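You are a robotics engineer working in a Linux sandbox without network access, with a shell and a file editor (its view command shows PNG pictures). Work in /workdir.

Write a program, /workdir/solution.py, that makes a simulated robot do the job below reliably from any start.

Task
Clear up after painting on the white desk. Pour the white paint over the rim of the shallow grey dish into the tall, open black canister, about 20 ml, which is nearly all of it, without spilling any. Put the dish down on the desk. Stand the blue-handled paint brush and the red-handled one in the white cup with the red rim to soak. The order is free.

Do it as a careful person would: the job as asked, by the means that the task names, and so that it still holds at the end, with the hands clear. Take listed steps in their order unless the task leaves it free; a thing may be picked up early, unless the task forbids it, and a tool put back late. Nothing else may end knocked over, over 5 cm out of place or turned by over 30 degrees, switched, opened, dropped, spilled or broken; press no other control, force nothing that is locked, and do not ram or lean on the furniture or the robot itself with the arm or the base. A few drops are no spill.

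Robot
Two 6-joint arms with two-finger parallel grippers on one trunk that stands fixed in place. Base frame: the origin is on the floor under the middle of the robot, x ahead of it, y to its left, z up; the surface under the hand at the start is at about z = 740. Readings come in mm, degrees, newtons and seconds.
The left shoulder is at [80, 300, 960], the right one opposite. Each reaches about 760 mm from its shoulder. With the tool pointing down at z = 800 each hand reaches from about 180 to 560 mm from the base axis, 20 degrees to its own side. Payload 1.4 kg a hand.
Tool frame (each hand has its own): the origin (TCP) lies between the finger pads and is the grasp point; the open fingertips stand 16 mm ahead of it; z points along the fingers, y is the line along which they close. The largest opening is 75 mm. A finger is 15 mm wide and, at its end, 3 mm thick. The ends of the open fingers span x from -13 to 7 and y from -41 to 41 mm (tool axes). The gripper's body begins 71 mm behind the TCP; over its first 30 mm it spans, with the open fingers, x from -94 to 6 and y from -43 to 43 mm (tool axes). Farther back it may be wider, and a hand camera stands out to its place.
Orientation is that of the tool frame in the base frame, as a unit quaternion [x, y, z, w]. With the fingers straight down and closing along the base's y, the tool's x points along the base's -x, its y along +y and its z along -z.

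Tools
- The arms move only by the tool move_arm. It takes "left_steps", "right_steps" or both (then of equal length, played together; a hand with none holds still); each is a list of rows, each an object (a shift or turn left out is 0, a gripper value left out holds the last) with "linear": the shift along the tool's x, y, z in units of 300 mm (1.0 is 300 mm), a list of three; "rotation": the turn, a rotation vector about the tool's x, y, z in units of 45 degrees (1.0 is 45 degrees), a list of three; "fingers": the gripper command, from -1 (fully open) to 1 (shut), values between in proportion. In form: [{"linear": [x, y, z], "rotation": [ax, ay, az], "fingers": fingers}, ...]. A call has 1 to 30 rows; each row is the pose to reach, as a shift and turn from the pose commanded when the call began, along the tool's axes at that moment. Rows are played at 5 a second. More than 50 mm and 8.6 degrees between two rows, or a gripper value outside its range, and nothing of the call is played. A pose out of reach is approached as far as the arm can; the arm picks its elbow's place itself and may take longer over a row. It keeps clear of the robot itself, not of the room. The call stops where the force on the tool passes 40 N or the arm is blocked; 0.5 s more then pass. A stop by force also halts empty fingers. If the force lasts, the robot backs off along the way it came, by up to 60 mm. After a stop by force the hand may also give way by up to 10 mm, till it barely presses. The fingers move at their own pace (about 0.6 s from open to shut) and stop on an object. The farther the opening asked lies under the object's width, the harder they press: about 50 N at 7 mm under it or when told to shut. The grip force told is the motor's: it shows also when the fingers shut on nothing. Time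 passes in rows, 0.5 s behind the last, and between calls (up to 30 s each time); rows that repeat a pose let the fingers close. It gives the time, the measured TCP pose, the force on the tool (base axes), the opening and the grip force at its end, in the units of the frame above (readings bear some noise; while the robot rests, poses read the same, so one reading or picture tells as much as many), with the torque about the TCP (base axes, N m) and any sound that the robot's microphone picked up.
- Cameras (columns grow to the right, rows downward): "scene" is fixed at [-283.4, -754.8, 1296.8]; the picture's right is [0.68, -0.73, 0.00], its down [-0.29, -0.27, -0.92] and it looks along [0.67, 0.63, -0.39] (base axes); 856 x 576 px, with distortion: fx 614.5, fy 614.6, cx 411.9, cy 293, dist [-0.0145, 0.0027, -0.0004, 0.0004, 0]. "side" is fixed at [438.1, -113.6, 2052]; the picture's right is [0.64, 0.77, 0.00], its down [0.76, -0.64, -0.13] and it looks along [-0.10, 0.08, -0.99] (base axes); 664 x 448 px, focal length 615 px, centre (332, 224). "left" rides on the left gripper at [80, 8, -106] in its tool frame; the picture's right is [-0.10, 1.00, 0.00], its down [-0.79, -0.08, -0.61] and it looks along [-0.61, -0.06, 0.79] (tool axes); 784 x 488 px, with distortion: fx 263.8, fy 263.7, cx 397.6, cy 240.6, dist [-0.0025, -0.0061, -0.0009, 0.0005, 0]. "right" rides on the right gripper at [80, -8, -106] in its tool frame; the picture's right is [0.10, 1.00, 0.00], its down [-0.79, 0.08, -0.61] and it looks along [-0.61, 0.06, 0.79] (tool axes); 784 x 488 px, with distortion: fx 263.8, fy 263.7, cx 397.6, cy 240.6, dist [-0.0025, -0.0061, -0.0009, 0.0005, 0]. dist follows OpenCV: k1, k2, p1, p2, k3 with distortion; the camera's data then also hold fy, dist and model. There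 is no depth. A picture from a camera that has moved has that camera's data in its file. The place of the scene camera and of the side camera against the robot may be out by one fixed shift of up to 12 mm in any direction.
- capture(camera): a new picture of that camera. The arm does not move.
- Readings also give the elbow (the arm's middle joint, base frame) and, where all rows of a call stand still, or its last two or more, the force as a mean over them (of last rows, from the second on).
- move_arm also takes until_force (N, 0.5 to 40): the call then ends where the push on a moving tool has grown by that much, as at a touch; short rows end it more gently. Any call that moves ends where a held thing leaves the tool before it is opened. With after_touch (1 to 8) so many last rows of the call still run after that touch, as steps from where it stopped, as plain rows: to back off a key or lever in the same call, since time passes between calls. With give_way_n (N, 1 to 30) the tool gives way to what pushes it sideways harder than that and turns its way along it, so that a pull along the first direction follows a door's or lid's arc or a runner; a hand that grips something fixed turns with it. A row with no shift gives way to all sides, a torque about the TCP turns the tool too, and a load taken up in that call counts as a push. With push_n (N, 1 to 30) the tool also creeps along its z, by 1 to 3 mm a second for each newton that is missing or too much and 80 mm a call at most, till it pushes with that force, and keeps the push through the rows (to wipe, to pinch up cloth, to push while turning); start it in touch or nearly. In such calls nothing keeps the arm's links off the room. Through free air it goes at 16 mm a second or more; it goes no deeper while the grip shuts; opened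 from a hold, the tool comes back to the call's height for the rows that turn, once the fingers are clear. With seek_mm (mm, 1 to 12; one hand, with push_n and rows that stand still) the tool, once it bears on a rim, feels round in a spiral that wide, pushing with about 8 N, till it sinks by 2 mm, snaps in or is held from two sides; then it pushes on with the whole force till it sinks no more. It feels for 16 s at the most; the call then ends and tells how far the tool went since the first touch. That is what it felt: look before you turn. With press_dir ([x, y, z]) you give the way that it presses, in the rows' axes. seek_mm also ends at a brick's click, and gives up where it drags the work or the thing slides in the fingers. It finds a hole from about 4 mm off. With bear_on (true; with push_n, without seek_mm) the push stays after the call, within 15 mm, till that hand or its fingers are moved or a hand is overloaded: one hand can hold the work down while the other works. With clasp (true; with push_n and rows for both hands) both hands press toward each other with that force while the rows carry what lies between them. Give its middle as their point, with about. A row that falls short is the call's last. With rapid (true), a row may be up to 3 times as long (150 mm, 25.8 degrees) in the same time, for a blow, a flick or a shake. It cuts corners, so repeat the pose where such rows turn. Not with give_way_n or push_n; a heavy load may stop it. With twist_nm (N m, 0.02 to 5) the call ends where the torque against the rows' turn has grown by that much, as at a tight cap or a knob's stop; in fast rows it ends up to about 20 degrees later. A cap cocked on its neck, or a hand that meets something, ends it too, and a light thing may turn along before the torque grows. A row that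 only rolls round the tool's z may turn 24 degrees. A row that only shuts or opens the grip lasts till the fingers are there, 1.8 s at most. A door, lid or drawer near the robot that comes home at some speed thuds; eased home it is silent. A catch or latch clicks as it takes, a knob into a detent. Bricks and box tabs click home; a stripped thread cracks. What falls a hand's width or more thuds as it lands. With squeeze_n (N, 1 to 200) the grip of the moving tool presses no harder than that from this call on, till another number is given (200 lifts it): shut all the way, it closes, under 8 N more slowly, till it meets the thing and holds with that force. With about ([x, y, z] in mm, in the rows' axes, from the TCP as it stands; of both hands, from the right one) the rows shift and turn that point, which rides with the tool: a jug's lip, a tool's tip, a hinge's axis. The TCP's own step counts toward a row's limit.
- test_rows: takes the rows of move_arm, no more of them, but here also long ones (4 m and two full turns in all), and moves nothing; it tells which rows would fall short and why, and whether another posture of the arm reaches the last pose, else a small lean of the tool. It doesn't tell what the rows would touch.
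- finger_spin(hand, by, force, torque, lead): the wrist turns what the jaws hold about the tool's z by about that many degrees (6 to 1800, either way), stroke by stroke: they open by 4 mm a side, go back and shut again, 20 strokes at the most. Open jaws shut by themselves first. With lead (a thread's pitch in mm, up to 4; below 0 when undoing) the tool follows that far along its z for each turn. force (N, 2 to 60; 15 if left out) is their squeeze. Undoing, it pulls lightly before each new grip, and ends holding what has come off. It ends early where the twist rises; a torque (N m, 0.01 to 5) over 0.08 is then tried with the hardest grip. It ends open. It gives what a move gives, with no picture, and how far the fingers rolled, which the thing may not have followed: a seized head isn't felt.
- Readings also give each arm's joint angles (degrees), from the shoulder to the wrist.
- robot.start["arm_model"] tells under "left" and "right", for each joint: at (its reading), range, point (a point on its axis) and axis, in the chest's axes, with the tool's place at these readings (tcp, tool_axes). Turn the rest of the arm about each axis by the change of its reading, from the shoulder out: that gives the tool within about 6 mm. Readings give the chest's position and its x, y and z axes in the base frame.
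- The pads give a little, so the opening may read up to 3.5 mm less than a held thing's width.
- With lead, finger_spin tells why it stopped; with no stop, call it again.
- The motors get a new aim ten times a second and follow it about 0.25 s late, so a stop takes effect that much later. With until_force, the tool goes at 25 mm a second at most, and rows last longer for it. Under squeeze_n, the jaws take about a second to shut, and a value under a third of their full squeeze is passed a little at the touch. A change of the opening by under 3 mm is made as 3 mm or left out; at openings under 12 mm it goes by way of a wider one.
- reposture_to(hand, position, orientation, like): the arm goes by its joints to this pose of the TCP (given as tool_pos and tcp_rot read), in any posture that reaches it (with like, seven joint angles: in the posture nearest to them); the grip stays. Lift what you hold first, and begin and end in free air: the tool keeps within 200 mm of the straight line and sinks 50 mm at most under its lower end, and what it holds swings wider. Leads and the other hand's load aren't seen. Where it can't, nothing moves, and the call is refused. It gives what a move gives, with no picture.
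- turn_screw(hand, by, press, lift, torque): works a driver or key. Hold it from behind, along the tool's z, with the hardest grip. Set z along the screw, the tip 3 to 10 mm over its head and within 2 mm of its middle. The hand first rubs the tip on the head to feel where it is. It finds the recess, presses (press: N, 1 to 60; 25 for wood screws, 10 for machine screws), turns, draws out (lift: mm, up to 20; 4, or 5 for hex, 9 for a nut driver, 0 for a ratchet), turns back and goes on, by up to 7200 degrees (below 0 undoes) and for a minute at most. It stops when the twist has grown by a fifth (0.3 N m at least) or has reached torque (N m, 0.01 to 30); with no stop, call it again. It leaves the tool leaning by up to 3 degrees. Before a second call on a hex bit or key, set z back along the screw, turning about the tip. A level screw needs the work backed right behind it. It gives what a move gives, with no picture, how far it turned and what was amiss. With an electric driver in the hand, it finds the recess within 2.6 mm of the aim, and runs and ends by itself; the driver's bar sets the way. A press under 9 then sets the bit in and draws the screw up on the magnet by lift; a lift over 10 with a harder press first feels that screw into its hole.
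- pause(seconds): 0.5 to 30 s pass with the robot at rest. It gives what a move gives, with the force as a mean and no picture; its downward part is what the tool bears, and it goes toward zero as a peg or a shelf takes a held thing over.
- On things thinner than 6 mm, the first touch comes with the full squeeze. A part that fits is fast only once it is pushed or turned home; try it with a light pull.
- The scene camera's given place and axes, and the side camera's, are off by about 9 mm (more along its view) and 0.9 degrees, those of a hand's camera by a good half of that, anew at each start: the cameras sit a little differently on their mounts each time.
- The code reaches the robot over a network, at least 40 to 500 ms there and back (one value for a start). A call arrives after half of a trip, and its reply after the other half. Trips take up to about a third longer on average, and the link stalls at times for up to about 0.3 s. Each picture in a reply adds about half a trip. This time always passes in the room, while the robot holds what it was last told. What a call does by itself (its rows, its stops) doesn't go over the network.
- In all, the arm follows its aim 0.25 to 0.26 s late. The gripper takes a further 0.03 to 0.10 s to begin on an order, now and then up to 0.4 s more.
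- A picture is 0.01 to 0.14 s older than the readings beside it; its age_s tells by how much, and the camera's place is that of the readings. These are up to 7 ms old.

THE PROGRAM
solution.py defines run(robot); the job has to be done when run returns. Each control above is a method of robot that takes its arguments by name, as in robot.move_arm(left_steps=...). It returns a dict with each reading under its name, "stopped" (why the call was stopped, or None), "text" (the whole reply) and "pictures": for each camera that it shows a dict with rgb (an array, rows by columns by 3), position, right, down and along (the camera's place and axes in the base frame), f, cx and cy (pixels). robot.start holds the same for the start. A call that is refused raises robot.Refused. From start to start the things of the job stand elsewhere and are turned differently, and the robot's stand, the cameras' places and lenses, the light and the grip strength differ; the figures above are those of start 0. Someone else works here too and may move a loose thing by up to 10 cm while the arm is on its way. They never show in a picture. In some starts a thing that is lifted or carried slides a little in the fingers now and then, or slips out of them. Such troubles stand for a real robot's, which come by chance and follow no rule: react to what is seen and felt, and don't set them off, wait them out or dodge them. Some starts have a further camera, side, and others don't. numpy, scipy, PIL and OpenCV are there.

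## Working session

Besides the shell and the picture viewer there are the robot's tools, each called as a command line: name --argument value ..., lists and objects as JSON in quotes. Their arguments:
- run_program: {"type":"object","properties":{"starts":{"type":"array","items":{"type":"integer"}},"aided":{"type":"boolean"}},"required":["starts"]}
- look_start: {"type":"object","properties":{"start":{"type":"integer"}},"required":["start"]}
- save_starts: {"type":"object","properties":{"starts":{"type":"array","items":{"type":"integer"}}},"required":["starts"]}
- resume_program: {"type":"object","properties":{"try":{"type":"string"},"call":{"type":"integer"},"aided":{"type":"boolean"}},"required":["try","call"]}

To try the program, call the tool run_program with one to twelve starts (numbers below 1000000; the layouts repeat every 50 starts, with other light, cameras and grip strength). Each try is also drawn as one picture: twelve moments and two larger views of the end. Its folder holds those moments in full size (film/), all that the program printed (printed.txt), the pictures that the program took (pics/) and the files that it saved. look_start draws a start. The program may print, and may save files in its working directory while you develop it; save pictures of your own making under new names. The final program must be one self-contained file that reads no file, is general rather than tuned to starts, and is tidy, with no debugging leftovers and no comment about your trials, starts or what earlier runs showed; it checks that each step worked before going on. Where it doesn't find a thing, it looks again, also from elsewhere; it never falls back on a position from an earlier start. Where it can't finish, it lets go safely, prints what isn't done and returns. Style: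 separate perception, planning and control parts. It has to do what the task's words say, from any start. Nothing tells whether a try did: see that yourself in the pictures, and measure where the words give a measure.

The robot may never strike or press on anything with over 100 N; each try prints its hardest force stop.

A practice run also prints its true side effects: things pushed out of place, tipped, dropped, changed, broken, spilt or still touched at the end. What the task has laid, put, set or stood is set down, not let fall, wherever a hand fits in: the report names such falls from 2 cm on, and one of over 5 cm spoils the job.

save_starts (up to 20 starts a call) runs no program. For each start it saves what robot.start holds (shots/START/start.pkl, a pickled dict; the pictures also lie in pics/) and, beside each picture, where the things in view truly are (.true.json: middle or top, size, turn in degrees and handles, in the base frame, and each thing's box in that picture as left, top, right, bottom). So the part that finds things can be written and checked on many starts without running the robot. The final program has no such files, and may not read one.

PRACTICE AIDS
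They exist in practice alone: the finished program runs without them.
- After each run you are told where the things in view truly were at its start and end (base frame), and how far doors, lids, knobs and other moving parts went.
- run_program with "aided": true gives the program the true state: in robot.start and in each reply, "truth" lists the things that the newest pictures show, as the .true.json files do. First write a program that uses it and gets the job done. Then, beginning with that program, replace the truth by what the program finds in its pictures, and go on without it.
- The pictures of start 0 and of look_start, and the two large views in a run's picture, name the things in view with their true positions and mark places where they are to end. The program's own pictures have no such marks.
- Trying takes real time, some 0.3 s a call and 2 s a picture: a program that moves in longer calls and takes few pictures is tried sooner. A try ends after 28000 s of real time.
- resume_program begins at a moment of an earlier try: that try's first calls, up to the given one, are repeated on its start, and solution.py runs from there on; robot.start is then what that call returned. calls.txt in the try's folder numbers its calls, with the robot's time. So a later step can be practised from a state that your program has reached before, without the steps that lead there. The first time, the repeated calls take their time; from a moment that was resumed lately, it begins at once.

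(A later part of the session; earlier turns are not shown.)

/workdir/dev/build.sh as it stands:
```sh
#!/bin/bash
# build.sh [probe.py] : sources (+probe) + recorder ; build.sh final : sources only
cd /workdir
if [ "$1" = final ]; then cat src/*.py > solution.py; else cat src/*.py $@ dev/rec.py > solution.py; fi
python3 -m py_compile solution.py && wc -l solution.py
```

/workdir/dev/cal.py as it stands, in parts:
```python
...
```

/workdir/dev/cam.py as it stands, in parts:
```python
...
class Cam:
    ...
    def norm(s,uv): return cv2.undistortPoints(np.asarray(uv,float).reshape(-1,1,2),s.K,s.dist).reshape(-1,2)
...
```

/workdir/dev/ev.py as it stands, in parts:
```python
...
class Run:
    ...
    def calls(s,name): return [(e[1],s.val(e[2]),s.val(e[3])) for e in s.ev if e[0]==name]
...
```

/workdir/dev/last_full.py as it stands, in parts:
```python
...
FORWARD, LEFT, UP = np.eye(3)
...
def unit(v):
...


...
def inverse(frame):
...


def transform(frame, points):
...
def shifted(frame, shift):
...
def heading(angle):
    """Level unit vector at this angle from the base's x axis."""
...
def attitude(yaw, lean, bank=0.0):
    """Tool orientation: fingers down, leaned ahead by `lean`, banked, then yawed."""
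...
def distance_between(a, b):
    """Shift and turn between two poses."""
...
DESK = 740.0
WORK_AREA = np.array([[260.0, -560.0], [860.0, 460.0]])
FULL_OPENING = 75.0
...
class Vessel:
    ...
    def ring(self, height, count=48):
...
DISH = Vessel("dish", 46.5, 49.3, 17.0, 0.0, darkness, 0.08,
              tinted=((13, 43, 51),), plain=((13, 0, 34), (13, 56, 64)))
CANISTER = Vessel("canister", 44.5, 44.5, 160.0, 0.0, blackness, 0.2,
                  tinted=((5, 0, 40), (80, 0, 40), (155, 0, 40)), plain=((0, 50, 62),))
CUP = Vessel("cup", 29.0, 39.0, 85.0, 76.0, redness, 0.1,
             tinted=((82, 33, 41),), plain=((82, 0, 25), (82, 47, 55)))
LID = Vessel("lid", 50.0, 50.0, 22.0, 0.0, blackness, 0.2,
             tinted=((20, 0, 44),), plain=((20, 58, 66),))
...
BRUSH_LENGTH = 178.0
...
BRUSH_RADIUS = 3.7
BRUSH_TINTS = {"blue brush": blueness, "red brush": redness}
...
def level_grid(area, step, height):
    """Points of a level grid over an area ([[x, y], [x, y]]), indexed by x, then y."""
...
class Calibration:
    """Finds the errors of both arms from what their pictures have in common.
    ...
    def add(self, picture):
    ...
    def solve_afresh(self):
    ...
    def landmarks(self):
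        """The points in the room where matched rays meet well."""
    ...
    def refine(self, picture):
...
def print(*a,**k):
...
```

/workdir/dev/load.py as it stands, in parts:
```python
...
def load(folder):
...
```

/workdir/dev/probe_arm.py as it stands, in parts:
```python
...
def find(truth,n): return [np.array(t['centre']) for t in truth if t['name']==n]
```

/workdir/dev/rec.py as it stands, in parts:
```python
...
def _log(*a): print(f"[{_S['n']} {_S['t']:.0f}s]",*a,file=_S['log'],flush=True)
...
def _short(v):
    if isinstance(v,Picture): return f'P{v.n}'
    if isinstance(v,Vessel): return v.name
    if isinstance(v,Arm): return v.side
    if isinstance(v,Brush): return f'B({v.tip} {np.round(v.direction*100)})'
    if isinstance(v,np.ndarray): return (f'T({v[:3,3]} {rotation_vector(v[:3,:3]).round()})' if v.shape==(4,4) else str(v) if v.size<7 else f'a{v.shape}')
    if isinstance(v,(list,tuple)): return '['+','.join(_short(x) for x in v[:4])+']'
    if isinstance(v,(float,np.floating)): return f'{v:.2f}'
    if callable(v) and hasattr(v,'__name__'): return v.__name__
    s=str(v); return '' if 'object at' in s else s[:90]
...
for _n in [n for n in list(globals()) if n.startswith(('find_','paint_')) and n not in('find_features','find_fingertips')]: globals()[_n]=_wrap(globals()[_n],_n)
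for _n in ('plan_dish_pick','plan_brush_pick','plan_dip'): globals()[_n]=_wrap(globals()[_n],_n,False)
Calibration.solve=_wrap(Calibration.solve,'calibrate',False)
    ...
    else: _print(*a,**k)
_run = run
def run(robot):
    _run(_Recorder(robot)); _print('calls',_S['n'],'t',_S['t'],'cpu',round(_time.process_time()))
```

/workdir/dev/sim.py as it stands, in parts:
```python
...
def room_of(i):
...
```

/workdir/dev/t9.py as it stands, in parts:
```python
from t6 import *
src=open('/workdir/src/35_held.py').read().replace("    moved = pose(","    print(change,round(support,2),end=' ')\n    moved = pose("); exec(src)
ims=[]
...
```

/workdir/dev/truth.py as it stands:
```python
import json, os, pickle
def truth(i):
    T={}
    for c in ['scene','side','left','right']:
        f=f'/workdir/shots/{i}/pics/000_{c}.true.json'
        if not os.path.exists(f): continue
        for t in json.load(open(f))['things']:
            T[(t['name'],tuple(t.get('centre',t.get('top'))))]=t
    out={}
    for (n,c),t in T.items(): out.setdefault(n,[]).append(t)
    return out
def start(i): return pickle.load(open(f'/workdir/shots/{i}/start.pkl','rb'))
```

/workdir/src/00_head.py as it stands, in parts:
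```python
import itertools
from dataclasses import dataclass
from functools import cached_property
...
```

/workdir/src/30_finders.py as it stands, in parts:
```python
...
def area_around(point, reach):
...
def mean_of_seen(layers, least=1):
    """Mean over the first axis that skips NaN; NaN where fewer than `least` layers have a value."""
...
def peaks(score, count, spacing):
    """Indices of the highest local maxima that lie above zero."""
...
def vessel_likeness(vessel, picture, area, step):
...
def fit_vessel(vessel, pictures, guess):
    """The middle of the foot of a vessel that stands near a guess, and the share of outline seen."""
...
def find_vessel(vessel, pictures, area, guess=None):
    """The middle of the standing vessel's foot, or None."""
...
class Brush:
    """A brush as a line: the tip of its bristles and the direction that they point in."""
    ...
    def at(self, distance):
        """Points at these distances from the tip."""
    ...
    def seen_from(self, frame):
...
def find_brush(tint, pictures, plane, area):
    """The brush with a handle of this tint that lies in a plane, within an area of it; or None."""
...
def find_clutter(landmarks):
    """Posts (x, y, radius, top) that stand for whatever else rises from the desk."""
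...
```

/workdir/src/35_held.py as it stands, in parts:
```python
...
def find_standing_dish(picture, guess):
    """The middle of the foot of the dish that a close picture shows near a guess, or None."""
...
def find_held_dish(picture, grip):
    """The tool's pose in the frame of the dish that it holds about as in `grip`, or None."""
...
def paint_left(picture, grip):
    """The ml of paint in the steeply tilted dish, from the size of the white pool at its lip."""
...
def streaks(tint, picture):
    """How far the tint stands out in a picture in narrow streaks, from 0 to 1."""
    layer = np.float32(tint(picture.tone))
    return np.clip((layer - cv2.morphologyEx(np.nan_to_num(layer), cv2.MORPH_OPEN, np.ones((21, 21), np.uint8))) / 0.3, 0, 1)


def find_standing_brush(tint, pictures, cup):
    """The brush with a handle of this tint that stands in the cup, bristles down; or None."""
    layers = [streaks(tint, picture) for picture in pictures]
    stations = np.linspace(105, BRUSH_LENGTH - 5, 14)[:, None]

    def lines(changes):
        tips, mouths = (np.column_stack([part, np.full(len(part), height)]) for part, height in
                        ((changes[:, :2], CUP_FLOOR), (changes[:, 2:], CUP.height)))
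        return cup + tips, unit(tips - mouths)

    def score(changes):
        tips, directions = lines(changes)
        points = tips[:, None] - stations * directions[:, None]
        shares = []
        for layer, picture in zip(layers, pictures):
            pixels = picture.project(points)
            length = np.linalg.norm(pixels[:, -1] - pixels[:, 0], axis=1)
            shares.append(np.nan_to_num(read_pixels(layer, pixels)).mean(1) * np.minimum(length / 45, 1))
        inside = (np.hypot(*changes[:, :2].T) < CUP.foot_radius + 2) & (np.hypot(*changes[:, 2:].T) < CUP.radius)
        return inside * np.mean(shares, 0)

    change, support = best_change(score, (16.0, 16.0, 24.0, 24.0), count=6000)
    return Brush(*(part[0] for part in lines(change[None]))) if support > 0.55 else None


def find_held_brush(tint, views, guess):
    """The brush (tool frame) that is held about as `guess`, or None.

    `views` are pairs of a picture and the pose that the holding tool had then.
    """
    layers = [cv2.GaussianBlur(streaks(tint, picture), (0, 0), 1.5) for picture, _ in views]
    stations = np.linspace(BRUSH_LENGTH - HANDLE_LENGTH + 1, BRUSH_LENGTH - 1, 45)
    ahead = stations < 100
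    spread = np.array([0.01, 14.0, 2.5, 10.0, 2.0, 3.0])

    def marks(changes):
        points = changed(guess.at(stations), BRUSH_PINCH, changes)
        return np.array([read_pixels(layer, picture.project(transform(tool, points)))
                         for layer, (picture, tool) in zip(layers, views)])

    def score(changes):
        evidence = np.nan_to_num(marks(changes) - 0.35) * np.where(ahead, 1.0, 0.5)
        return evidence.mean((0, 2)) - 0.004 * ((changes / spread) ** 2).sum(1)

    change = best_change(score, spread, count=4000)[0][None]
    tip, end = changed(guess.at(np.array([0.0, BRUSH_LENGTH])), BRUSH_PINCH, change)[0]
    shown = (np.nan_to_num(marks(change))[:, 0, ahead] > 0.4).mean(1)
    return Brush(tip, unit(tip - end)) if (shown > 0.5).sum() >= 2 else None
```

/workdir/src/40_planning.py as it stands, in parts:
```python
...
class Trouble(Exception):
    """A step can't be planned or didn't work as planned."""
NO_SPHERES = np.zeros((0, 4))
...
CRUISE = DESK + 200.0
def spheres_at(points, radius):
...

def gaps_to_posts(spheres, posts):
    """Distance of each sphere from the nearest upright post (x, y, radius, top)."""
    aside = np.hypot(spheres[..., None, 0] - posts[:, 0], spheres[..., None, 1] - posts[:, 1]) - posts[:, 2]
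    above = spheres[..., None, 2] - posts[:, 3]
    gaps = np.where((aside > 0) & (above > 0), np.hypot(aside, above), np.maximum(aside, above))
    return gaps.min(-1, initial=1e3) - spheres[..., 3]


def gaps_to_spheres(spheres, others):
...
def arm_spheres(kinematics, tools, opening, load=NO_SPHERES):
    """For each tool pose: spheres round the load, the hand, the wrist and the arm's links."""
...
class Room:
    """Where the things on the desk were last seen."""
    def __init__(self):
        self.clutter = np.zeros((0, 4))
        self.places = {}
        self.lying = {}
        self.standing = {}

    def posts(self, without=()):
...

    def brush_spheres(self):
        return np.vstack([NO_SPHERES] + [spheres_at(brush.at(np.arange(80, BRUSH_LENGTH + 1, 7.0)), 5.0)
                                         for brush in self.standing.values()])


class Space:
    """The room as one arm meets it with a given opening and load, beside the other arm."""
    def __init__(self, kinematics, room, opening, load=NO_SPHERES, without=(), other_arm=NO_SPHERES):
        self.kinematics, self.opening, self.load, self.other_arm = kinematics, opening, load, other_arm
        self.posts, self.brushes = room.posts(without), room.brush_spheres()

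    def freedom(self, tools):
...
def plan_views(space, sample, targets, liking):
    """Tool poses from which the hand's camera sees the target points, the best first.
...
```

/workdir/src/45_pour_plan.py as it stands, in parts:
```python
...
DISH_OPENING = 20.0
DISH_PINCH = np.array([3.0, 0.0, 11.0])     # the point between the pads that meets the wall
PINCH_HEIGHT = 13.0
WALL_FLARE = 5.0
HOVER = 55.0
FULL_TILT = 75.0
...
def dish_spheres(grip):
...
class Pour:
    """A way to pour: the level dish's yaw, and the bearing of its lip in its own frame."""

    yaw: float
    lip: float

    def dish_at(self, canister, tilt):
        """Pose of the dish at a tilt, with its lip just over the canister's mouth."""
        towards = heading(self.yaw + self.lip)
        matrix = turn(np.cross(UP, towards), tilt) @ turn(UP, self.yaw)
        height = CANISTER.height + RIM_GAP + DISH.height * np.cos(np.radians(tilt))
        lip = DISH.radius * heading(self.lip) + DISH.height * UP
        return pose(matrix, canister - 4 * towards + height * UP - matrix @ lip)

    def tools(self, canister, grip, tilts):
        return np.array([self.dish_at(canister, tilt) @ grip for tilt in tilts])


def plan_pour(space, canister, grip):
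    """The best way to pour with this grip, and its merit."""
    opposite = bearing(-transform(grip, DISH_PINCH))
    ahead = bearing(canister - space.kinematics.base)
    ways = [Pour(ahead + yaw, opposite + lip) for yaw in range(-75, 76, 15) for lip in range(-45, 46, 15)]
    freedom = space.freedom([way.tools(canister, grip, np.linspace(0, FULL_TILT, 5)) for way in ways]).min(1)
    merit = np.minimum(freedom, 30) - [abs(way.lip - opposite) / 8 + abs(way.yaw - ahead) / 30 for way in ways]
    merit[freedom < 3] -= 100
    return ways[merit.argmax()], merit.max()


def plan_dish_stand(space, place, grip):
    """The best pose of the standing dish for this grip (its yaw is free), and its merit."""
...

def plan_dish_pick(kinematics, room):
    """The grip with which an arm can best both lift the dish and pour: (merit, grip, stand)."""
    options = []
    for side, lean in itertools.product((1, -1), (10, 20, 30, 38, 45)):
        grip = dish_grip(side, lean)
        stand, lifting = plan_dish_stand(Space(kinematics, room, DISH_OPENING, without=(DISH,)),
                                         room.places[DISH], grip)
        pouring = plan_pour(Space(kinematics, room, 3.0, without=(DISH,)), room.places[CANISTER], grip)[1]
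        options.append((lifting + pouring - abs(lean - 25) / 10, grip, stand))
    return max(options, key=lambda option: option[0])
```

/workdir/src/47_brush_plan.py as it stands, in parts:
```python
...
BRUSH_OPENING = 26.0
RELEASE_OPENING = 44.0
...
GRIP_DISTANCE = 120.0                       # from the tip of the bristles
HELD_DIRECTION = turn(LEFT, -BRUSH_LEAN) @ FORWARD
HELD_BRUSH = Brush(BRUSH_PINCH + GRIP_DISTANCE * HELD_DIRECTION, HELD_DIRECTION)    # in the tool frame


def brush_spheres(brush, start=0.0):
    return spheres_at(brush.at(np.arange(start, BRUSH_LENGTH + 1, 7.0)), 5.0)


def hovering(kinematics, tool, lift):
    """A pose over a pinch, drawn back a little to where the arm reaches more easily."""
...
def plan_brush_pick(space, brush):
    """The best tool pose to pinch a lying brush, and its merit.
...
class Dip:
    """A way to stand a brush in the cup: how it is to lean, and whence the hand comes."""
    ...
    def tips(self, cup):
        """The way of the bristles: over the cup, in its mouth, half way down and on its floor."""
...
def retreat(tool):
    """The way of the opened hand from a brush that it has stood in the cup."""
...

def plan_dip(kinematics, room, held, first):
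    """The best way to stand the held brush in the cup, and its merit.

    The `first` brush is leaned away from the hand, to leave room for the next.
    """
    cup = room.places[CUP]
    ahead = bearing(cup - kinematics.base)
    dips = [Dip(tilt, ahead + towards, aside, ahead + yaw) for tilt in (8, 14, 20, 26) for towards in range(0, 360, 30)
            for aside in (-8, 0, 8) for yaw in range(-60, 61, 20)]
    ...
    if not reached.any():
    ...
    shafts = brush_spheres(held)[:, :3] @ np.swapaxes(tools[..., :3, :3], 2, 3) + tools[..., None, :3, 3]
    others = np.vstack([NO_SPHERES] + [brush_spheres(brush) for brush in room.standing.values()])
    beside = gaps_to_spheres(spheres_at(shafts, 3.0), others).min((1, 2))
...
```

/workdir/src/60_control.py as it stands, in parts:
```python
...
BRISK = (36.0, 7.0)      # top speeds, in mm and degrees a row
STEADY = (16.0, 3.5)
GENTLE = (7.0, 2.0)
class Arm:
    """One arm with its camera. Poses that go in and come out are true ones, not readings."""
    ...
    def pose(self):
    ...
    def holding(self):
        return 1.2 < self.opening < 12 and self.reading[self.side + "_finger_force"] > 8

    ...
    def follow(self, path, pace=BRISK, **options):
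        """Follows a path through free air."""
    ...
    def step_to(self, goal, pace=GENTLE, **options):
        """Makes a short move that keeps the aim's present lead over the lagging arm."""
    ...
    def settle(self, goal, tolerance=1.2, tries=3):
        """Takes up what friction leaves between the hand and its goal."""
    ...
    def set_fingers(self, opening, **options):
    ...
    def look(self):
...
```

```bash
cd /workdir/dev; python3 - <<'E'
from truth import truth
T=truth(7); print(T['mixing dish'],T['canister'],T['white hobby desk'])
E
cat q1.py; cat t5.py | head -40; cat ../runs/010_start7/printed.txt | tail -5
```

```text
[{'name': 'mixing dish', 'centre': [382.0, -102.0, 748.0], 'size': [100.0, 98.0, 17.0], 'yaw': 15.0, 'tilt': 0, 'foot_top_z': [740.0, 757.0], 'box': [571, 92, 712, 211]}] [{'name': 'canister', 'centre': [509.0, 188.0, 820.0], 'size': [90.0, 90.0, 160.0], 'yaw': -97.0, 'tilt': 0, 'foot_top_z': [740.0, 900.0], 'box': [729, 257, 826, 390]}] [{'name': 'white hobby desk', 'top': [460.0, -50.0, 740.0], 'size': [280.0, 1100.0], 'yaw': -180.0}]
import numpy as np
from scipy.spatial.transform import Rotation
def run(robot):
    R=Rotation.from_quat([0,1,0,0]).as_matrix()
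    r=robot.pause(seconds=0.5); R=Rotation.from_quat(r['left_tcp_rot']).as_matrix(); up=R.T@[0,0,1.]
    for i in range(9):
        r=robot.move_arm(left_steps=[{"linear":(up*k*5/300).tolist()} for k in range(1,4)])
        robot.capture(camera='left'); print(round(r['time']),round(r['left_tool_pos'][2]),r['left_width'],r['stopped'] and r['stopped'][:50],end=' | ')
        if r['stopped']: break
from cal import *
import os
def calibrated(f):
    L,K,M,S=survey(f,err=os.path.exists(f+'/err.pkl')); P=S['left']+S['right']
    if not os.path.exists(f+'/err.pkl'):
        C=Calibration(list(K.values()),list(M.values()))
        for p in P: C.add(p)
        C.solve_afresh(); pickle.dump(np.array([K[h].errors for h in K]),open(f+'/err.pkl','wb'))
    return L,K,M,S,P
if __name__=='__main__':
  np.set_printoptions(precision=2); ims=[]
  for f in sorted(glob.glob('/workdir/runs/00[678]*')):
    L,K,M,S,P=calibrated(f); c=find_vessel(DISH,P,WORK_AREA); out=[]; prof=[]
    for p in P:
        v=c+[0,0,17]-p.eye; el=np.degrees(np.arctan2(-v[2],np.hypot(*v[:2]))); d=np.linalg.norm(v)
        if d>400 or el>62: continue
        ch,a,n=fit_outline(DISH,[p],lambda s,_:pose(position=c+np.r_[s,0]),np.array([5.,5]),(3,2))
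        az=bearing(v)+np.arange(-30,31,2.); t=np.arange(-4,28,.25)
        Q=c+np.r_[ch,0]+heading(az)[:,None]*(46.5-(17-t)*.2)[None,:,None]+t[None,:,None]*UP
        g=p.sample(Q).mean(-1)
        if np.isnan(g).any(): continue
        g=np.median(g,0); dg=np.gradient(g)
        def edge(s,lo,hi):
            m=(t>lo)&(t<hi); k=np.argmax(s*dg*m); w=np.maximum(s*dg,0)**2*(abs(t-t[k])<2); return w@t/w.sum()
        out.append((edge(-1,0,13),edge(1,14,27)-3*np.tan(np.radians(el)),el))
    out=np.array(out); print(f[-12:],len(out),'paint',np.median(out[:,0]).round(2),'exposed',np.median(out[:,1]-out[:,0]).round(2),'+-',(np.std(out[:,1]-out[:,0])).round(2))
    p=S['left'][2]; u=p.project(c+[0,0,10]).astype(int); k=3.2; R=60
    im=cv2.warpAffine(p.rgb,np.array([[k,0,-k*(u[0]-R)],[0,k,-k*(u[1]-R)]]),(385,385),flags=cv2.INTER_CUBIC); ims.append((im*(235/np.percentile(im,99)))[::-1,::-1])
  tile(ims,4)
```

```bash
cd /workdir/dev; cat > u7.py <<'E'
from ev import *
import os
W={'left':[],'right':[]}
for f in sorted(glob.glob('/workdir/runs/01[1234]_*')):
    L=load(f)
    for h in W:
        w=[r[h+'_width'] for n,k,r in L if h+'_width' in r and r[h+'_finger_force']>8]
        if w: print(f[-11:],h[0],min(w),np.median(w).round(1),max(w),end=' | ')
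print()
for f in sorted(glob.glob('/workdir/runs/014_*')):
    r=Run(f.split('/')[-1]); o=[]
    for n,a,res in r.calls('find_vessel')[:4]:
        v,P,area=a[:3]; margin=np.array([[-66.],[66.]])
        sc=mean_of_seen([vessel_likeness(v,p,area+margin,3.) for p in P],least=len(P)/5); G=level_grid(area+margin,3.,DESK)
        o.append(v.name[:3]+' '+' '.join(f'{sc[i]*100:.0f}/{fit_vessel(v,P,G[i])[1]*100:.0f}' for i in peaks(sc,3,13)))
    print(f[-7:],' | '.join(o))
E
time python3 u7.py
```

```text
/011_start0 l 3.4 3.7 3.7 | /011_start0 r 5.1 5.1 5.1 | /011_start1 l 1.5 1.5 2.1 | /011_start1 r 4.5 4.5 4.5 | /011_start2 l 1.6 1.6 1.9 | /011_start2 r 0.0 5.0 5.0 | /011_start3 l 1.6 1.6 2.0 | 011_start40 l 0.0 1.7 3.1 | 011_start40 r 0.0 4.8 5.0 | /011_start5 l 1.9 2.2 2.8 | /011_start5 r 4.3 4.3 4.3 | Traceback (most recent call last):
  File "/workdir/dev/u7.py", line 5, in <module>
    L=load(f)
  File "/workdir/dev/load.py", line 5, in load
    with open(folder+'/rec.pkl','rb') as f:
         ~~~~^^^^^^^^^^^^^^^^^^^^^^^^
FileNotFoundError: [Errno 2] No such file or directory: '/workdir/runs/012_start40/rec.pkl'

real	0m3.576s
user	0m3.550s
sys	0m0.121s
```

```bash
cd /workdir/dev; sed -i 's/01\[1234\]_/014_/' u7.py; time python3 u7.py
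```

```text
014_start10 r 5.0 5.0 5.0 | 014_start11 l 1.6 1.6 1.8 | 014_start11 r 5.1 5.1 5.1 | 014_start12 l 1.8 1.8 2.0 | 014_start13 l 1.6 1.6 2.0 | 014_start13 r 5.2 5.2 5.2 | 014_start15 l 1.8 2.4 3.0 | 014_start15 r 4.5 5.1 5.1 | 014_start16 l 2.2 2.2 2.4 | 014_start16 r 5.1 5.1 5.3 | 014_start17 l 2.3 2.3 2.3 | 014_start17 r 4.6 4.9 5.3 | 014_start18 l 0.0 1.8 2.5 | 014_start18 r 4.5 5.0 5.0 | /014_start8 l 1.6 1.6 2.0 | /014_start8 r 4.7 5.1 5.1 | /014_start9 l 1.7 1.7 2.0 | /014_start9 r 4.6 4.9 5.2 | 
start10 dis 23/66 11/19 8/17 | can 53/67 26/15 22/7 | cup 22/90 4/10 4/10 | lid 60/87 54/24 53/36
start11 dis 22/70 10/20 8/22 | can 55/66 37/17 20/20 | cup 21/91 4/11 4/11 | lid 63/96 53/26 50/36
start12 dis 25/68 11/19 9/16 | can 49/77 38/22 33/16 | cup 22/94 4/10 4/10 | lid 54/28 53/82 48/33
start13 dis 21/67 10/19 6/19 | can 53/75 41/13 17/14 | cup 18/76 4/13 2/3 | lid 67/91 51/33 51/21
start15 dis 23/72 10/13 7/18 | can 56/70 40/17 16/20 | cup 22/87 3/10 2/7 | lid 64/96 55/38 52/19
start16 dis 25/69 10/20 8/17 | can 53/62 31/16 17/15 | cup 22/89 3/10 3/11 | lid 68/94 53/27 49/35
start17 dis 20/66 11/19 7/13 | can 48/71 28/16 22/25 | cup 22/88 4/11 2/3 | lid 53/83 53/25 47/22
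start18 dis 21/69 11/21 7/19 | can 54/69 34/15 16/26 | cup 23/90 4/10 2/10 | lid 72/92 53/36 53/23
_start8 dis 21/66 10/18 8/16 | can 55/72 34/16 15/8 | cup 22/92 4/9 2/7 | lid 69/92 53/37 52/32
_start9 dis 21/63 10/20 6/26 | can 56/71 22/15 15/5 | cup 19/78 4/11 2/4 | lid 60/91 55/39 51/22
real	0m54.662s
user	0m53.907s
sys	0m0.799s
```

```bash
cd /workdir && cp -r src dev/src_v1 && python3 - <<'E'
def sub(f,a,b):
    s=open(f).read(); assert s.count(a)==1,(f,a,s.count(a)); open(f,'w').write(s.replace(a,b))
f='src/45_pour_plan.py'
sub(f,'PINCH_HEIGHT = 13.0\n','PINCH_HEIGHT = 10.5\nSHALLOWEST_PINCH = 14.0\n')
sub(f,'''    """A way to pour: the level dish's yaw, and the bearing of its lip in its own frame."""

    yaw: float
    lip: float
''','''    """A way to pour: the level dish's yaw, its lip's bearing on it and the lip's offset over the mouth."""

    yaw: float
    lip: float
    offset: np.ndarray
''')
sub(f,'canister - 4 * towards + height * UP','canister + self.offset - 4 * towards + height * UP')
sub(f,'''    ways = [Pour(ahead + yaw, opposite + lip) for yaw in range(-75, 76, 15) for lip in range(-45, 46, 15)]
''','''    ways = [Pour(ahead + yaw, opposite + lip, -short * heading(ahead))
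            for yaw in range(-75, 76, 15) for lip in range(-45, 46, 15) for short in (0, 12)]
''')
sub(f,'''    merit = np.minimum(freedom, 30) - [abs(way.lip - opposite) / 8 + abs(way.yaw - ahead) / 30 for way in ways]
''','''    merit = np.minimum(freedom, 30) - [abs(way.lip - opposite) / 8 + abs(way.yaw - ahead) / 30
                                       + 3 * np.linalg.norm(way.offset) for way in ways]
''')
sub(f,'(10, 20, 30, 38, 45)','(10, 20, 30, 38, 45, 50)')
sub(f,'''def plan_dish_pick(''','''def plan_dish_rest(kinematics, room, grip):
    """Where to put the dish down: in its old place, or if that is taken, further in on the desk."""
    space = Space(kinematics, room, DISH_OPENING, dish_spheres(grip), (DISH,))
    lying = np.vstack([NO_SPHERES] + [brush_spheres(brush) for brush in room.lying.values()])
    options = []
    for shift in [np.zeros(3)] + [far * heading(way) for far in (35, 70, 120) for way in (0, -45, 45, -90, 90)]:
        place = room.places[DISH] + shift
        stand, merit = plan_dish_stand(space, place, grip)
        if merit > -50 and gaps_to_spheres(spheres_at(place, DISH.radius), lying) > 5:
            return stand
        options.append((merit, stand))
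    return max(options, key=lambda option: option[0])[1]


def plan_dish_pick(''')
f='src/47_brush_plan.py'
sub(f,'''def brush_spheres(brush, start=0.0):
    return spheres_at(brush.at(np.arange(start, BRUSH_LENGTH + 1, 7.0)), 5.0)


''','')
sub(f,"[brush_spheres(brush) for brush in room.standing.values()]","[brush_spheres(brush) for brush in room.in_cup()]")
f='src/40_planning.py'
sub(f,'''def gaps_to_posts(''','''def brush_spheres(brush, start=0.0):
    return spheres_at(brush.at(np.arange(start, BRUSH_LENGTH + 1, 7.0)), 5.0)


def gaps_to_posts(''')
sub(f,'''        self.places = {}
        self.lying = {}
        self.standing = {}
''','''        self.places = {}        # of the vessels
        self.missing = set()    # vessels that no longer show in their places
        self.lying = {}         # brushes on the desk, by name
        self.standing = {}      # brushes in the cup, by name, as seen from the cup's foot
''')
sub(f,'''    def brush_spheres(self):
        return np.vstack([NO_SPHERES] + [spheres_at(brush.at(np.arange(80, BRUSH_LENGTH + 1, 7.0)), 5.0)
                                         for brush in self.standing.values()])
''','''    def in_cup(self):
        return [Brush(brush.tip + self.places[CUP], brush.direction) for brush in self.standing.values()]
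''')
sub(f,'''        self.posts, self.brushes = room.posts(without), room.brush_spheres()
''','''        self.posts = room.posts(without)
        self.brushes = np.vstack([NO_SPHERES] + [brush_spheres(brush, 80.0) for brush in room.in_cup()])
''')
f='src/35_held.py'
sub(f,"if (shown > 0.5).sum() >= 2 else None","if (shown > 0.5).sum() >= min(2, len(views)) else None")
sub(f,'''"""The brush with a handle of this tint that stands in the cup, bristles down; or None."""''',
 '''"""The brush with a handle of this tint that stands in the cup (as seen from its foot), or None."""''')
sub(f,"return cup + tips, unit(tips - mouths)","return tips, unit(tips - mouths)")
sub(f,"points = tips[:, None] - stations","points = cup + tips[:, None] - stations")
sub(f,'''    return np.clip((layer - cv2.morphologyEx(np.nan_to_num(layer), cv2.MORPH_OPEN, np.ones((21, 21), np.uint8))) / 0.3, 0, 1)
''','''    broad = cv2.morphologyEx(np.nan_to_num(layer), cv2.MORPH_OPEN, np.ones((21, 21), np.uint8))
    return np.clip((layer - broad) / 0.3, 0, 1)
''')
f='src/60_control.py'
sub(f,"return 1.2 < self.opening < 12 and","return 0.6 < self.opening < 14 and")
E
cat > src/65_workplace.py <<'E'
# ======================================================================================
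# Control: moving about and keeping track of the things
# ======================================================================================

# Views of the desk, as (x, y, z, yaw, lean, bank) for the left hand; the right one mirrors them.
SURVEY = ((380, 300, 1010, 0, 15, 0), (400, 170, 1010, -20, 15, 0), (390, 50, 1000, 15, 22, 0),
          (470, 80, 1000, -25, 20, 25), (470, 60, 1000, -25, 45, 0), (400, 50, 1000, -75, 22, 0),
          (450, 120, 1000, -25, 20, -25), (330, 100, 1000, -30, 25, 0))
PARKED = (350, 340, 1020, -10, 15, 0)
DESK_PLANE = pose(position=(0.0, 0.0, DESK + BRUSH_RADIUS))
FARTHEST_MOVE = 120.0


def station(arm, x, y, z, yaw, lean, bank):
    return pose(attitude(arm.outward * yaw, lean, arm.outward * bank), (x, arm.outward * y, z))


class Workplace:
    """Both arms and the room: travels clear of the things, and looks where they are."""

    def __init__(self, robot):
        self.arms = [Arm(robot, "left"), Arm(robot, "right")]
        self.calibration = Calibration([arm.kinematics for arm in self.arms], [arm.mount for arm in self.arms])
        self.room = Room()

    def other(self, arm):
        return self.arms[arm is self.arms[0]]

    def free_arms(self):
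        return [arm for arm in self.arms if not arm.holding]

    def route(self, arm, goal, load=NO_SPHERES, without=(), level=False):
        space = Space(arm.kinematics, self.room, arm.opening, load, without, self.other(arm).body)
        return space.route(arm.pose, goal, level)

    def travel(self, arm, goal, pace=BRISK, **terms):
        """Goes to a pose; before coming down among the things, it looks whether the way is still free."""
        path = self.route(arm, goal, **terms)
        top = np.flatnonzero(path[:, 2, 3] > path[:, 2, 3].max() - 25)[-1]
        if top > 3 and goal[2, 3] < min(CRUISE, path[top, 2, 3]) - 50:
            arm.follow(path[:top + 1], pace)
            self.glance(arm, terms.get("without", ()))
            path = self.route(arm, goal, **terms)
        arm.follow(path, pace)

    def park(self, arm):
        """Takes an empty hand out of the way and opens it."""
        if arm.holding:
            return
        if distance_between(arm.pose, station(arm, *PARKED))[0] > 30:
            self.travel(arm, station(arm, *PARKED))
        if arm.opening < FULL_OPENING - 2:
            arm.set_fingers(FULL_OPENING)

    def let_go(self, arm):
        """Opens the fingers a little and rises clear of what they held."""
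        if arm.opening < DISH_OPENING - 2:
            arm.set_fingers(DISH_OPENING)
        if arm.pose[2, 3] < DESK + 60:
            arm.follow([hovering(arm.kinematics, arm.pose, lift) for lift in (25, 60)], STEADY)

    def survey(self):
        """Views the desk with both hands, calibrates them and finds the things."""
        for arm in self.arms:
            arm.follow([shifted(arm.pose, (station(arm, *PARKED)[2, 3] - arm.pose[2, 3]) * 0.7 * UP)])
        for arm in self.arms:
            for view in SURVEY:
                with suppress(Trouble):
                    arm.follow([station(arm, *view)])
                self.calibration.add(arm.look())
            arm.follow([station(arm, *PARKED)])
        if self.calibration.solve_afresh() < 300:
            raise Trouble("the pictures have too little in common to calibrate the hands")
        pictures = self.calibration.pictures
        clutter = find_clutter(self.calibration.landmarks())
        for vessel in (DISH, CANISTER, CUP, LID):
            place = find_vessel(vessel, pictures, WORK_AREA)
            if place is not None:
                self.room.places[vessel] = place
                clutter = clutter[np.hypot(*(clutter[:, :2] - place[:2]).T) > vessel.radius + 12]
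        self.room.clutter = clutter
        for name, tint in BRUSH_TINTS.items():
            brush = find_brush(tint, pictures, DESK_PLANE, WORK_AREA)
            if brush is not None:
                self.room.lying[name] = brush

    def glance(self, arm, without=()):
        """Takes a picture and notes the vessels that it shows to have been moved."""
        picture = arm.look()
        for vessel, known in self.room.places.items():
            if vessel not in without and fit_vessel(vessel, [picture], known)[1] < 0.35:
                place = find_vessel(vessel, [picture], area_around(known, FARTHEST_MOVE))
                if place is not None and fit_vessel(vessel, [picture], place)[1] > 0.6:
                    self.room.places[vessel] = place
        return picture

    def sight(self, vessel, picture):
        """Notes and gives the place in which a picture shows a vessel, or None."""
        known = self.room.places[vessel]
        place = find_vessel(vessel, [picture], area_around(known, FARTHEST_MOVE), known)
        if place is not None:
            self.room.places[vessel] = place
        return place

    def watch(self, arm, targets, find, keep_off=NO_SPHERES, liking=lambda eyes: 0.0):
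        """Views the targets with a free hand from up to three places, till `find(picture)` gives something."""
        sample = next(picture for picture in self.calibration.pictures if picture.kinematics is arm.kinematics)
        space = Space(arm.kinematics, self.room, FULL_OPENING, other_arm=np.vstack([self.other(arm).body, keep_off]))
        eyes = []
        for view in plan_views(space, sample, targets, liking)[:30]:
            eye = (view @ arm.mount)[:3, 3]
            if all(np.linalg.norm(eye - earlier) > 60 for earlier in eyes):
                with suppress(Trouble):
                    arm.follow(self.route(arm, view))
                    eyes.append(eye)
                    found = find(arm.look())
                    if found is not None or len(eyes) == 3:
                        return found
        return None

    def search(self, what, find):
        """Views the desk anew, from place after place, till `find(pictures)` gives something."""
        for arm in self.arms:
            self.park(arm)
        for arm in self.free_arms():
            pictures, found = [], None
            for view in SURVEY:
                with suppress(Trouble):
                    self.travel(arm, station(arm, *view))
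                    pictures.append(self.glance(arm, (DISH,)))
                    found = find(pictures[-3:]) if len(pictures) >= 3 else None
                if found is not None:
                    break
            self.park(arm)
            if found is not None:
                return found
        raise Trouble(f"the {what} isn't to be found")

    def place_of(self, vessel):
        """Where a vessel stands; it is searched for if that isn't known."""
        if vessel in self.room.missing or vessel not in self.room.places:
            self.room.places[vessel] = self.search(
                vessel.name, lambda pictures: find_vessel(vessel, pictures, WORK_AREA))
            self.room.missing.discard(vessel)
        return self.room.places[vessel]


E
cat > src/70_job.py <<'E'
# ======================================================================================
# The job: the paint
# ======================================================================================

ATTEMPTS = 6


class PaintStep:
    """Pours the paint from the dish into the canister and puts the dish down."""

    def __init__(self, place):
        self.place, self.room = place, place.room
        self.arm = self.grip = self.pour = None
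        self.tilt = 0.0
        self.poured = self.done = False

    @property
    def name(self):
        return "putting the dish down" if self.poured else "pouring the paint and putting the dish down"

    def attempt(self):
        self.pick_up()
        if not self.poured:
            self.carry_to_canister()
            self.empty()
        self.put_down()
        if self.sight_dish(self.arm.look()) is None:
            self.place.place_of(DISH)
        self.done = True

    def recover(self):
        if self.arm is not None and self.arm.holding:
            self.put_down()
        elif self.arm is not None:
            self.place.let_go(self.arm)
        self.tilt = 0.0

    def sight_dish(self, picture):
        """Notes where a close picture shows the standing dish; gives that with its seeming height, or None."""
        seen = find_standing_dish(picture, self.room.places[DISH])
        if seen is None:
            self.room.missing.add(DISH)
        else:
            self.room.places[DISH] = np.r_[seen[:2], DESK]
        return seen

    def measure_grip(self):
        """Looks how the dish sits in the fingers, and gives the picture."""
        for _ in range(2):
            picture = self.arm.look()
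            grip = find_held_dish(picture, self.grip) if self.arm.holding else None
            if grip is not None:
                self.grip = grip
                return picture
        raise Trouble("the dish isn't held as it should be")

    def check_hold(self):
        self.measure_grip()
        if transform(self.grip, DISH_PINCH)[2] > SHALLOWEST_PINCH:
            raise Trouble("the dish has slid towards the fingertips")

    def pick_up(self):
        self.place.place_of(CANISTER)
        self.place.place_of(DISH)
        options = [(*plan_dish_pick(arm.kinematics, self.room), arm) for arm in self.place.free_arms()]
        merit, self.grip, stand, arm = max(options, key=lambda option: option[0])
        if merit < -50:
            raise Trouble("no hand can both lift the dish and pour from it")
        self.arm = arm
        self.place.park(self.place.other(arm))
        arm.set_fingers(DISH_OPENING)
        self.place.travel(arm, shifted(stand @ self.grip, HOVER * UP))
        self.place.calibration.refine(self.place.glance(arm))
        self.aim_at_dish(stand, self.place.calibration.pictures[-1], 20.0)
        above = shifted(stand @ self.grip, 20 * UP)
        arm.follow([above], STEADY)
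        arm.settle(above)
        self.aim_at_dish(stand, arm.look(), 6.0)
        arm.step_to(stand @ self.grip)
        arm.settle(stand @ self.grip)
        arm.set_fingers(0)
        if not arm.holding:
            raise Trouble("the fingers missed the dish's wall")
        self.grip = inverse(stand) @ arm.pose
        arm.follow([shifted(arm.pose, 30 * UP)], GENTLE)
        self.check_hold()

    def aim_at_dish(self, stand, picture, tolerance):
        """Corrects the dish's pose `stand` by a close picture, as long as it hasn't been moved."""
        seen = self.sight_dish(picture)
        if seen is None or np.linalg.norm(seen - stand[:3, 3]) > tolerance:
            raise Trouble("the dish isn't where it was")
        stand[:3, 3] = seen

    def carry(self, goal):
        """Carries the level dish to a pose, and looks after each leg how it sits in the fingers."""
        path = self.place.route(self.arm, goal @ self.grip, dish_spheres(self.grip), (DISH,), level=True)
        for leg in np.array_split(path @ inverse(self.grip), np.ceil(len(path) / 9)):
            self.arm.follow(leg @ self.grip, STEADY)
            self.check_hold()

    def carry_to_canister(self):
        """Brings the dish over the canister, which the other hand then watches."""
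        arm, watcher = self.arm, self.place.other(self.arm)
        for _ in range(ATTEMPTS):
            canister = self.place.place_of(CANISTER)
            self.pour, merit = plan_pour(Space(arm.kinematics, self.room, arm.opening, without=(DISH,)),
                                         canister, self.grip)
            if merit < -50:
                raise Trouble("the canister is out of reach")
            self.place.park(watcher)
            self.carry(self.pour.dish_at(canister, 0))
            tools = self.pour.tools(canister, self.grip, np.linspace(0, FULL_TILT, 4))
            sweep = arm_spheres(arm.kinematics, tools, arm.opening, dish_spheres(self.grip)).reshape(-1, 4)
            seen = self.place.watch(watcher, canister + np.vstack([CANISTER.ring(20, 6), CANISTER.ring(190, 6)]),
                                    lambda picture: self.place.sight(CANISTER, picture), sweep)
            if seen is None:
                self.room.missing.add(CANISTER)
            elif np.linalg.norm(seen - canister) < 12:
                return
        raise Trouble("the canister doesn't stay in its place")

    def tilt_to(self, tilt):
        tilts = np.linspace(self.tilt, tilt, 2 + int(abs(tilt - self.tilt) / 10))[1:]
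        tools = self.pour.tools(self.room.places[CANISTER], self.grip, tilts)
        self.arm.follow(tools, GENTLE if tilt > self.tilt else STEADY)
        self.tilt = tilt
        self.arm.settle(tools[-1], tolerance=4.0, tries=2)

    def check_canister(self):
        known = self.room.places[CANISTER]
        place, support = fit_vessel(CANISTER, [self.place.other(self.arm).look()], known)
        if support < 0.25 or np.linalg.norm(place - known) > 10:
            self.room.missing.add(CANISTER)
            raise Trouble("the canister isn't where it was")

    def empty(self):
        """Tilts the dish step by step till only a trace of paint is left in it."""
        for tilt in (10, 20, 28, 36, 44, 52, 60, 68, FULL_TILT, FULL_TILT, FULL_TILT):
            self.tilt_to(tilt)
            picture = self.measure_grip()
            if tilt >= 60 and paint_left(picture, self.grip) < 1.0:
                break
            self.check_canister()
        self.poured = True

    def put_down(self):
        """Levels the held dish and stands it on the desk."""
        arm = self.arm
        if self.tilt:
            self.tilt_to(0)
        self.place.park(self.place.other(arm))
        stand = plan_dish_rest(arm.kinematics, self.room, self.grip)
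        self.room.places[DISH] = stand[:3, 3]
        self.place.travel(arm, shifted(stand @ self.grip, 25 * UP), STEADY,
                          load=dish_spheres(self.grip), without=(DISH,), level=True)
        with suppress(Trouble):
            self.measure_grip()
        if not arm.holding:
            raise Trouble("the dish slipped out")
        down = shifted(stand @ self.grip, -2.5 * UP)
        arm.follow([down], GENTLE)
        arm.settle(down, tries=2)
        self.place.let_go(arm)


# ======================================================================================
# The job: the brushes
# ======================================================================================

class BrushStep:
    """Stands one brush in the cup, bristles down."""

    def __init__(self, place, brush):
        self.place, self.room, self.brush, self.tint = place, place.room, brush, BRUSH_TINTS[brush]
        self.name = f"standing the {brush} in the cup"
        self.arm = self.pinch = self.held = None

    @property
    def done(self):
        return self.brush in self.room.standing

    def attempt(self):
        self.place.place_of(CUP)
        if self.brush not in self.room.lying and self.held is not None:
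            self.look_into_cup([self.brush])
        if not self.done:
            self.pick_up()
            self.lower(self.carry_to_cup())
            self.look_into_cup([*self.room.standing, self.brush], self.arm.look())
        if not self.done:
            raise Trouble(f"the {self.brush} doesn't show in the cup")

    def recover(self):
        """Lays the brush back where it lay, if it is held."""
        arm = self.arm
        if arm is None:
            return
        if arm.holding:
            self.place.park(self.place.other(arm))
            self.place.travel(arm, hovering(arm.kinematics, self.pinch, 70), load=brush_spheres(self.held))
            arm.follow([shifted(self.pinch, 14 * UP)], STEADY)
            arm.step_to(shifted(self.pinch, 2 * UP))
            self.room.lying[self.brush] = HELD_BRUSH.seen_from(inverse(self.pinch))
        self.place.let_go(arm)

    def choose_hand(self, brush):
        """The arm that can best take the lying brush to the cup, and its tool pose for the pinch."""
        options = [(*plan_brush_pick(Space(arm.kinematics, self.room, BRUSH_OPENING), brush), arm)
                   for arm in self.place.free_arms()]
        for tool, merit, arm in sorted(options, key=lambda option: -option[1]):
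            if merit > -50 and plan_dip(arm.kinematics, self.room, HELD_BRUSH)[1] > -50:
                return arm, tool
        raise Trouble(f"no hand reaches both the {self.brush} and the cup")

    def pick_up(self):
        if self.brush not in self.room.lying:
            self.room.lying[self.brush] = self.place.search(
                self.brush, lambda pictures: find_brush(self.tint, pictures, DESK_PLANE, WORK_AREA))
        known = self.room.lying[self.brush]
        self.arm, tool = self.choose_hand(known)
        arm = self.arm
        self.place.park(self.place.other(arm))
        arm.set_fingers(BRUSH_OPENING)
        self.place.travel(arm, hovering(arm.kinematics, tool, 70))
        picture = self.place.glance(arm)
        self.place.calibration.refine(picture)
        seen = find_brush(self.tint, [picture], DESK_PLANE, area_around(known.at(BRUSH_LENGTH / 2), 190))
        del self.room.lying[self.brush]
        if seen is None:
            raise Trouble(f"the {self.brush} isn't where it was")
        if np.linalg.norm(seen.at(np.array([0, 150])) - known.at(np.array([0, 150])), axis=1).max() > 20:
            self.room.lying[self.brush] = seen
            raise Trouble(f"the {self.brush} has been moved")
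        self.pinch = shifted(tool, seen.at(GRIP_DISTANCE) - known.at(GRIP_DISTANCE))
        arm.follow([shifted(self.pinch, 14 * UP)], STEADY)
        arm.settle(shifted(self.pinch, 14 * UP))
        arm.step_to(shifted(self.pinch, -2 * UP))
        arm.settle(shifted(self.pinch, -2 * UP), tries=2)
        arm.set_fingers(0)
        if not arm.holding:
            raise Trouble(f"the fingers missed the {self.brush}")
        self.held = HELD_BRUSH
        arm.follow([hovering(arm.kinematics, self.pinch, lift) for lift in (25, 60)], STEADY)
        if not arm.holding or find_held_brush(self.tint, [(arm.look(), arm.pose)], self.held) is None:
            raise Trouble(f"the {self.brush} isn't held as it should be")

    def carry_to_cup(self):
        """Brings the brush over the cup, where the other hand measures both; gives the way in."""
        arm, watcher = self.arm, self.place.other(self.arm)
        for _ in range(ATTEMPTS):
            cup, held = self.place.place_of(CUP), self.held
            dip, merit = plan_dip(arm.kinematics, self.room, held)
            if merit < -50:
                raise Trouble("the cup is out of reach")
            tools = dip.tools(cup, held)
            self.place.park(watcher)
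            self.place.travel(arm, tools[0], load=brush_spheres(held))
            self.measure_over_cup(tools)
            if (CUP not in self.room.missing and np.linalg.norm(self.room.places[CUP] - cup) < 15
                    and np.linalg.norm(self.held.tip - held.tip) < 25):
                return dip.tools(self.room.places[CUP], self.held)
        raise Trouble("the cup doesn't stay in its place")

    def measure_over_cup(self, tools):
        """Has the other hand look where the cup stands and how the brush sits in the fingers."""
        def measure(picture):
            views.append((picture, arm.pose))
            found["cup"] = self.place.sight(CUP, picture)
            found["brush"] = find_held_brush(self.tint, views, self.held)
            return None if any(value is None for value in found.values()) else found

        arm, cup = self.arm, self.room.places[CUP]
        views, found = [(arm.look(), arm.pose)], {"cup": None, "brush": None}
        sweep = arm_spheres(arm.kinematics, np.vstack([tools, retreat(tools[-1])]), RELEASE_OPENING).reshape(-1, 4)
        targets = np.vstack([cup + CUP_SURROUNDINGS, transform(tools[0], self.held.at(np.arange(20, 101, 20)))])
        self.place.watch(self.place.other(arm), targets, measure, sweep,
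                         lambda eyes: 4 * np.abs(unit(eyes - targets.mean(0)) @ tools[0][:3, 1]))
        if found["brush"] is None:
            raise Trouble(f"the {self.brush} isn't held as it should be")
        self.held = found["brush"]
        if found["cup"] is None:
            self.room.missing.add(CUP)

    def lower(self, tools):
        """Stands the brush on the cup's floor and leaves it there."""
        arm = self.arm
        arm.follow([shifted(tools[1], 8 * UP)], STEADY)
        arm.settle(shifted(tools[1], 8 * UP), tolerance=2.0)
        for tool in tools[2:]:
            arm.step_to(tool, STEADY)
            arm.settle(tool, tolerance=2.5, tries=1)
        arm.set_fingers(RELEASE_OPENING)
        arm.follow(retreat(arm.pose), STEADY)

    def look_into_cup(self, names, *first):
        """Notes which of these brushes stand in the cup; looks from elsewhere while any doesn't show."""
        def note(picture):
            pictures.append(picture)
            cup = self.place.sight(CUP, picture)
            for name in set(names) - set(seen):
                brush = None if cup is None else find_standing_brush(BRUSH_TINTS[name], pictures[-2:], cup)
                if brush is not None:
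                    seen[name] = brush
            return seen if len(seen) == len(names) else None

        watcher, pictures, seen = self.place.other(self.arm), list(first), {}
        if note(watcher.look()) is None:
            self.room.standing.update(seen)
            self.place.park(self.arm)
            self.place.watch(watcher, self.room.places[CUP] + CUP_SURROUNDINGS, note)
        for name in names:
            self.room.standing.pop(name, None)
        self.room.standing.update(seen)


# ======================================================================================
# The job as a whole
# ======================================================================================

def carry_out(step):
    """Tries a step till it has worked, leaving the hands empty; gives the last trouble if it never does."""
    trouble = None
    for _ in range(ATTEMPTS):
        try:
            step.attempt()
            return None
        except Exception as error:
            trouble = error
        for _ in range(3):
            with suppress(Exception):
                step.recover()
                break
    return trouble


def run(robot):
    place = Workplace(robot)
    try:
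        place.survey()
    except (Trouble, robot.Refused) as trouble:
        print(f"Nothing is done: {trouble}.")
        return
    steps = [PaintStep(place), *(BrushStep(place, brush) for brush in BRUSH_TINTS)]
    troubles = {}
    for step in steps + steps[1:]:
        if not step.done and not troubles.get(step):
            troubles[step] = carry_out(step)
    for arm in place.arms:
        with suppress(Trouble, robot.Refused):
            place.park(arm)
    for step in steps:
        if not step.done:
            print(f"Not done: {step.name} ({troubles[step] or 'it no longer shows there'}).")
E
python3 - <<'E'
def sub(f,a,b):
    s=open(f).read(); assert s.count(a)==1,(f,a,s.count(a)); open(f,'w').write(s.replace(a,b))
sub('src/00_head.py','from dataclasses','from contextlib import suppress\nfrom dataclasses')
f='src/47_brush_plan.py'
sub(f,'def plan_dip(kinematics, room, held, first):','def plan_dip(kinematics, room, held):')
sub(f,'The `first` brush','The first brush')
sub(f,'cup = room.places[CUP]\n','cup, first = room.places[CUP], not room.standing\n')
sub(f,'''    # in the tool frame
''','''    # in the tool frame
CUP_SURROUNDINGS = np.vstack([CUP.ring(CUP.height + 3, 6), CUP.ring(140, 4) * (1.8, 1.8, 1)])
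''')
f='dev/rec.py'
sub(f,"_run = run\n",'''import traceback as _tb
def _guard(cls,name):
    f=getattr(cls,name)
    def g(self):
        try: return f(self)
        except Exception as e:
            print(name,'failed:',repr(e)[:110])
            if not isinstance(e,Trouble): _log(_tb.format_exc())
            raise
    setattr(cls,name,g)
for _c in (PaintStep,BrushStep):
    for _n in ('attempt','recover'): _guard(_c,_n)
_run = run
''')
sub(f,"    if isinstance(v,Arm): return v.side\n","    if isinstance(v,Arm): return v.side\n    if isinstance(v,Pour): return f'Pour({v.yaw:.0f},{v.lip:.0f},{v.offset})'\n    if isinstance(v,Dip): return f'Dip({v.tilt},{v.towards:.0f},{v.aside},{v.yaw:.0f})'\n")
sub(f,"('plan_dish_pick',","('plan_dish_pick','plan_dish_rest',")
E
dev/build.sh; cd dev; python3 - <<'E'
from sim import *
for i in (49,5,21,6,0,7):
    r=room_of(i); k=KK['left']; m,g,s=plan_dish_pick(k,r); w,pm=plan_pour(Space(k,r,3.,without=(DISH,)),r.places[CANISTER],g)
    print(i,round(m),np.degrees(np.arcsin(g[0,2])).round(),w,pm, plan_dish_rest(k,r,g)[:3,3]-s[:3,3])
E
```

```text
1873 solution.py
49 33 50.0 Pour(yaw=np.float64(13.758216945288122), lip=np.float64(-120.0), offset=array([ 0., -0.,  0.])) 25.25 [0. 0. 0.]
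5 41 45.0 Pour(yaw=np.float64(19.822042928748534), lip=np.float64(-120.0), offset=array([ 0., -0.,  0.])) 25.25 [0. 0. 0.]
21 44 45.0 Pour(yaw=np.float64(5.795389187357998), lip=np.float64(-105.0), offset=array([ 0., -0.,  0.])) 27.625 [0. 0. 0.]
6 45 45.0 Pour(yaw=np.float64(-11.658867133990643), lip=np.float64(-90.0), offset=array([ 0., -0.,  0.])) 29.084470928146857 [0. 0. 0.]
0 48 20.0 Pour(yaw=np.float64(-14.023760047564481), lip=np.float64(-90.0), offset=array([ 0., -0.,  0.])) 30.0 [0. 0. 0.]
7 48 20.0 Pour(yaw=np.float64(-13.994200343590167), lip=np.float64(-90.0), offset=array([ 0., -0.,  0.])) 30.0 [0. 0. 0.]
```

```bash
cd /workdir && sed -i 's/abs(lean - 25) \/ 10/abs(lean - 30) \/ 10/' src/45_pour_plan.py && dev/build.sh
```

```text
1873 solution.py
```

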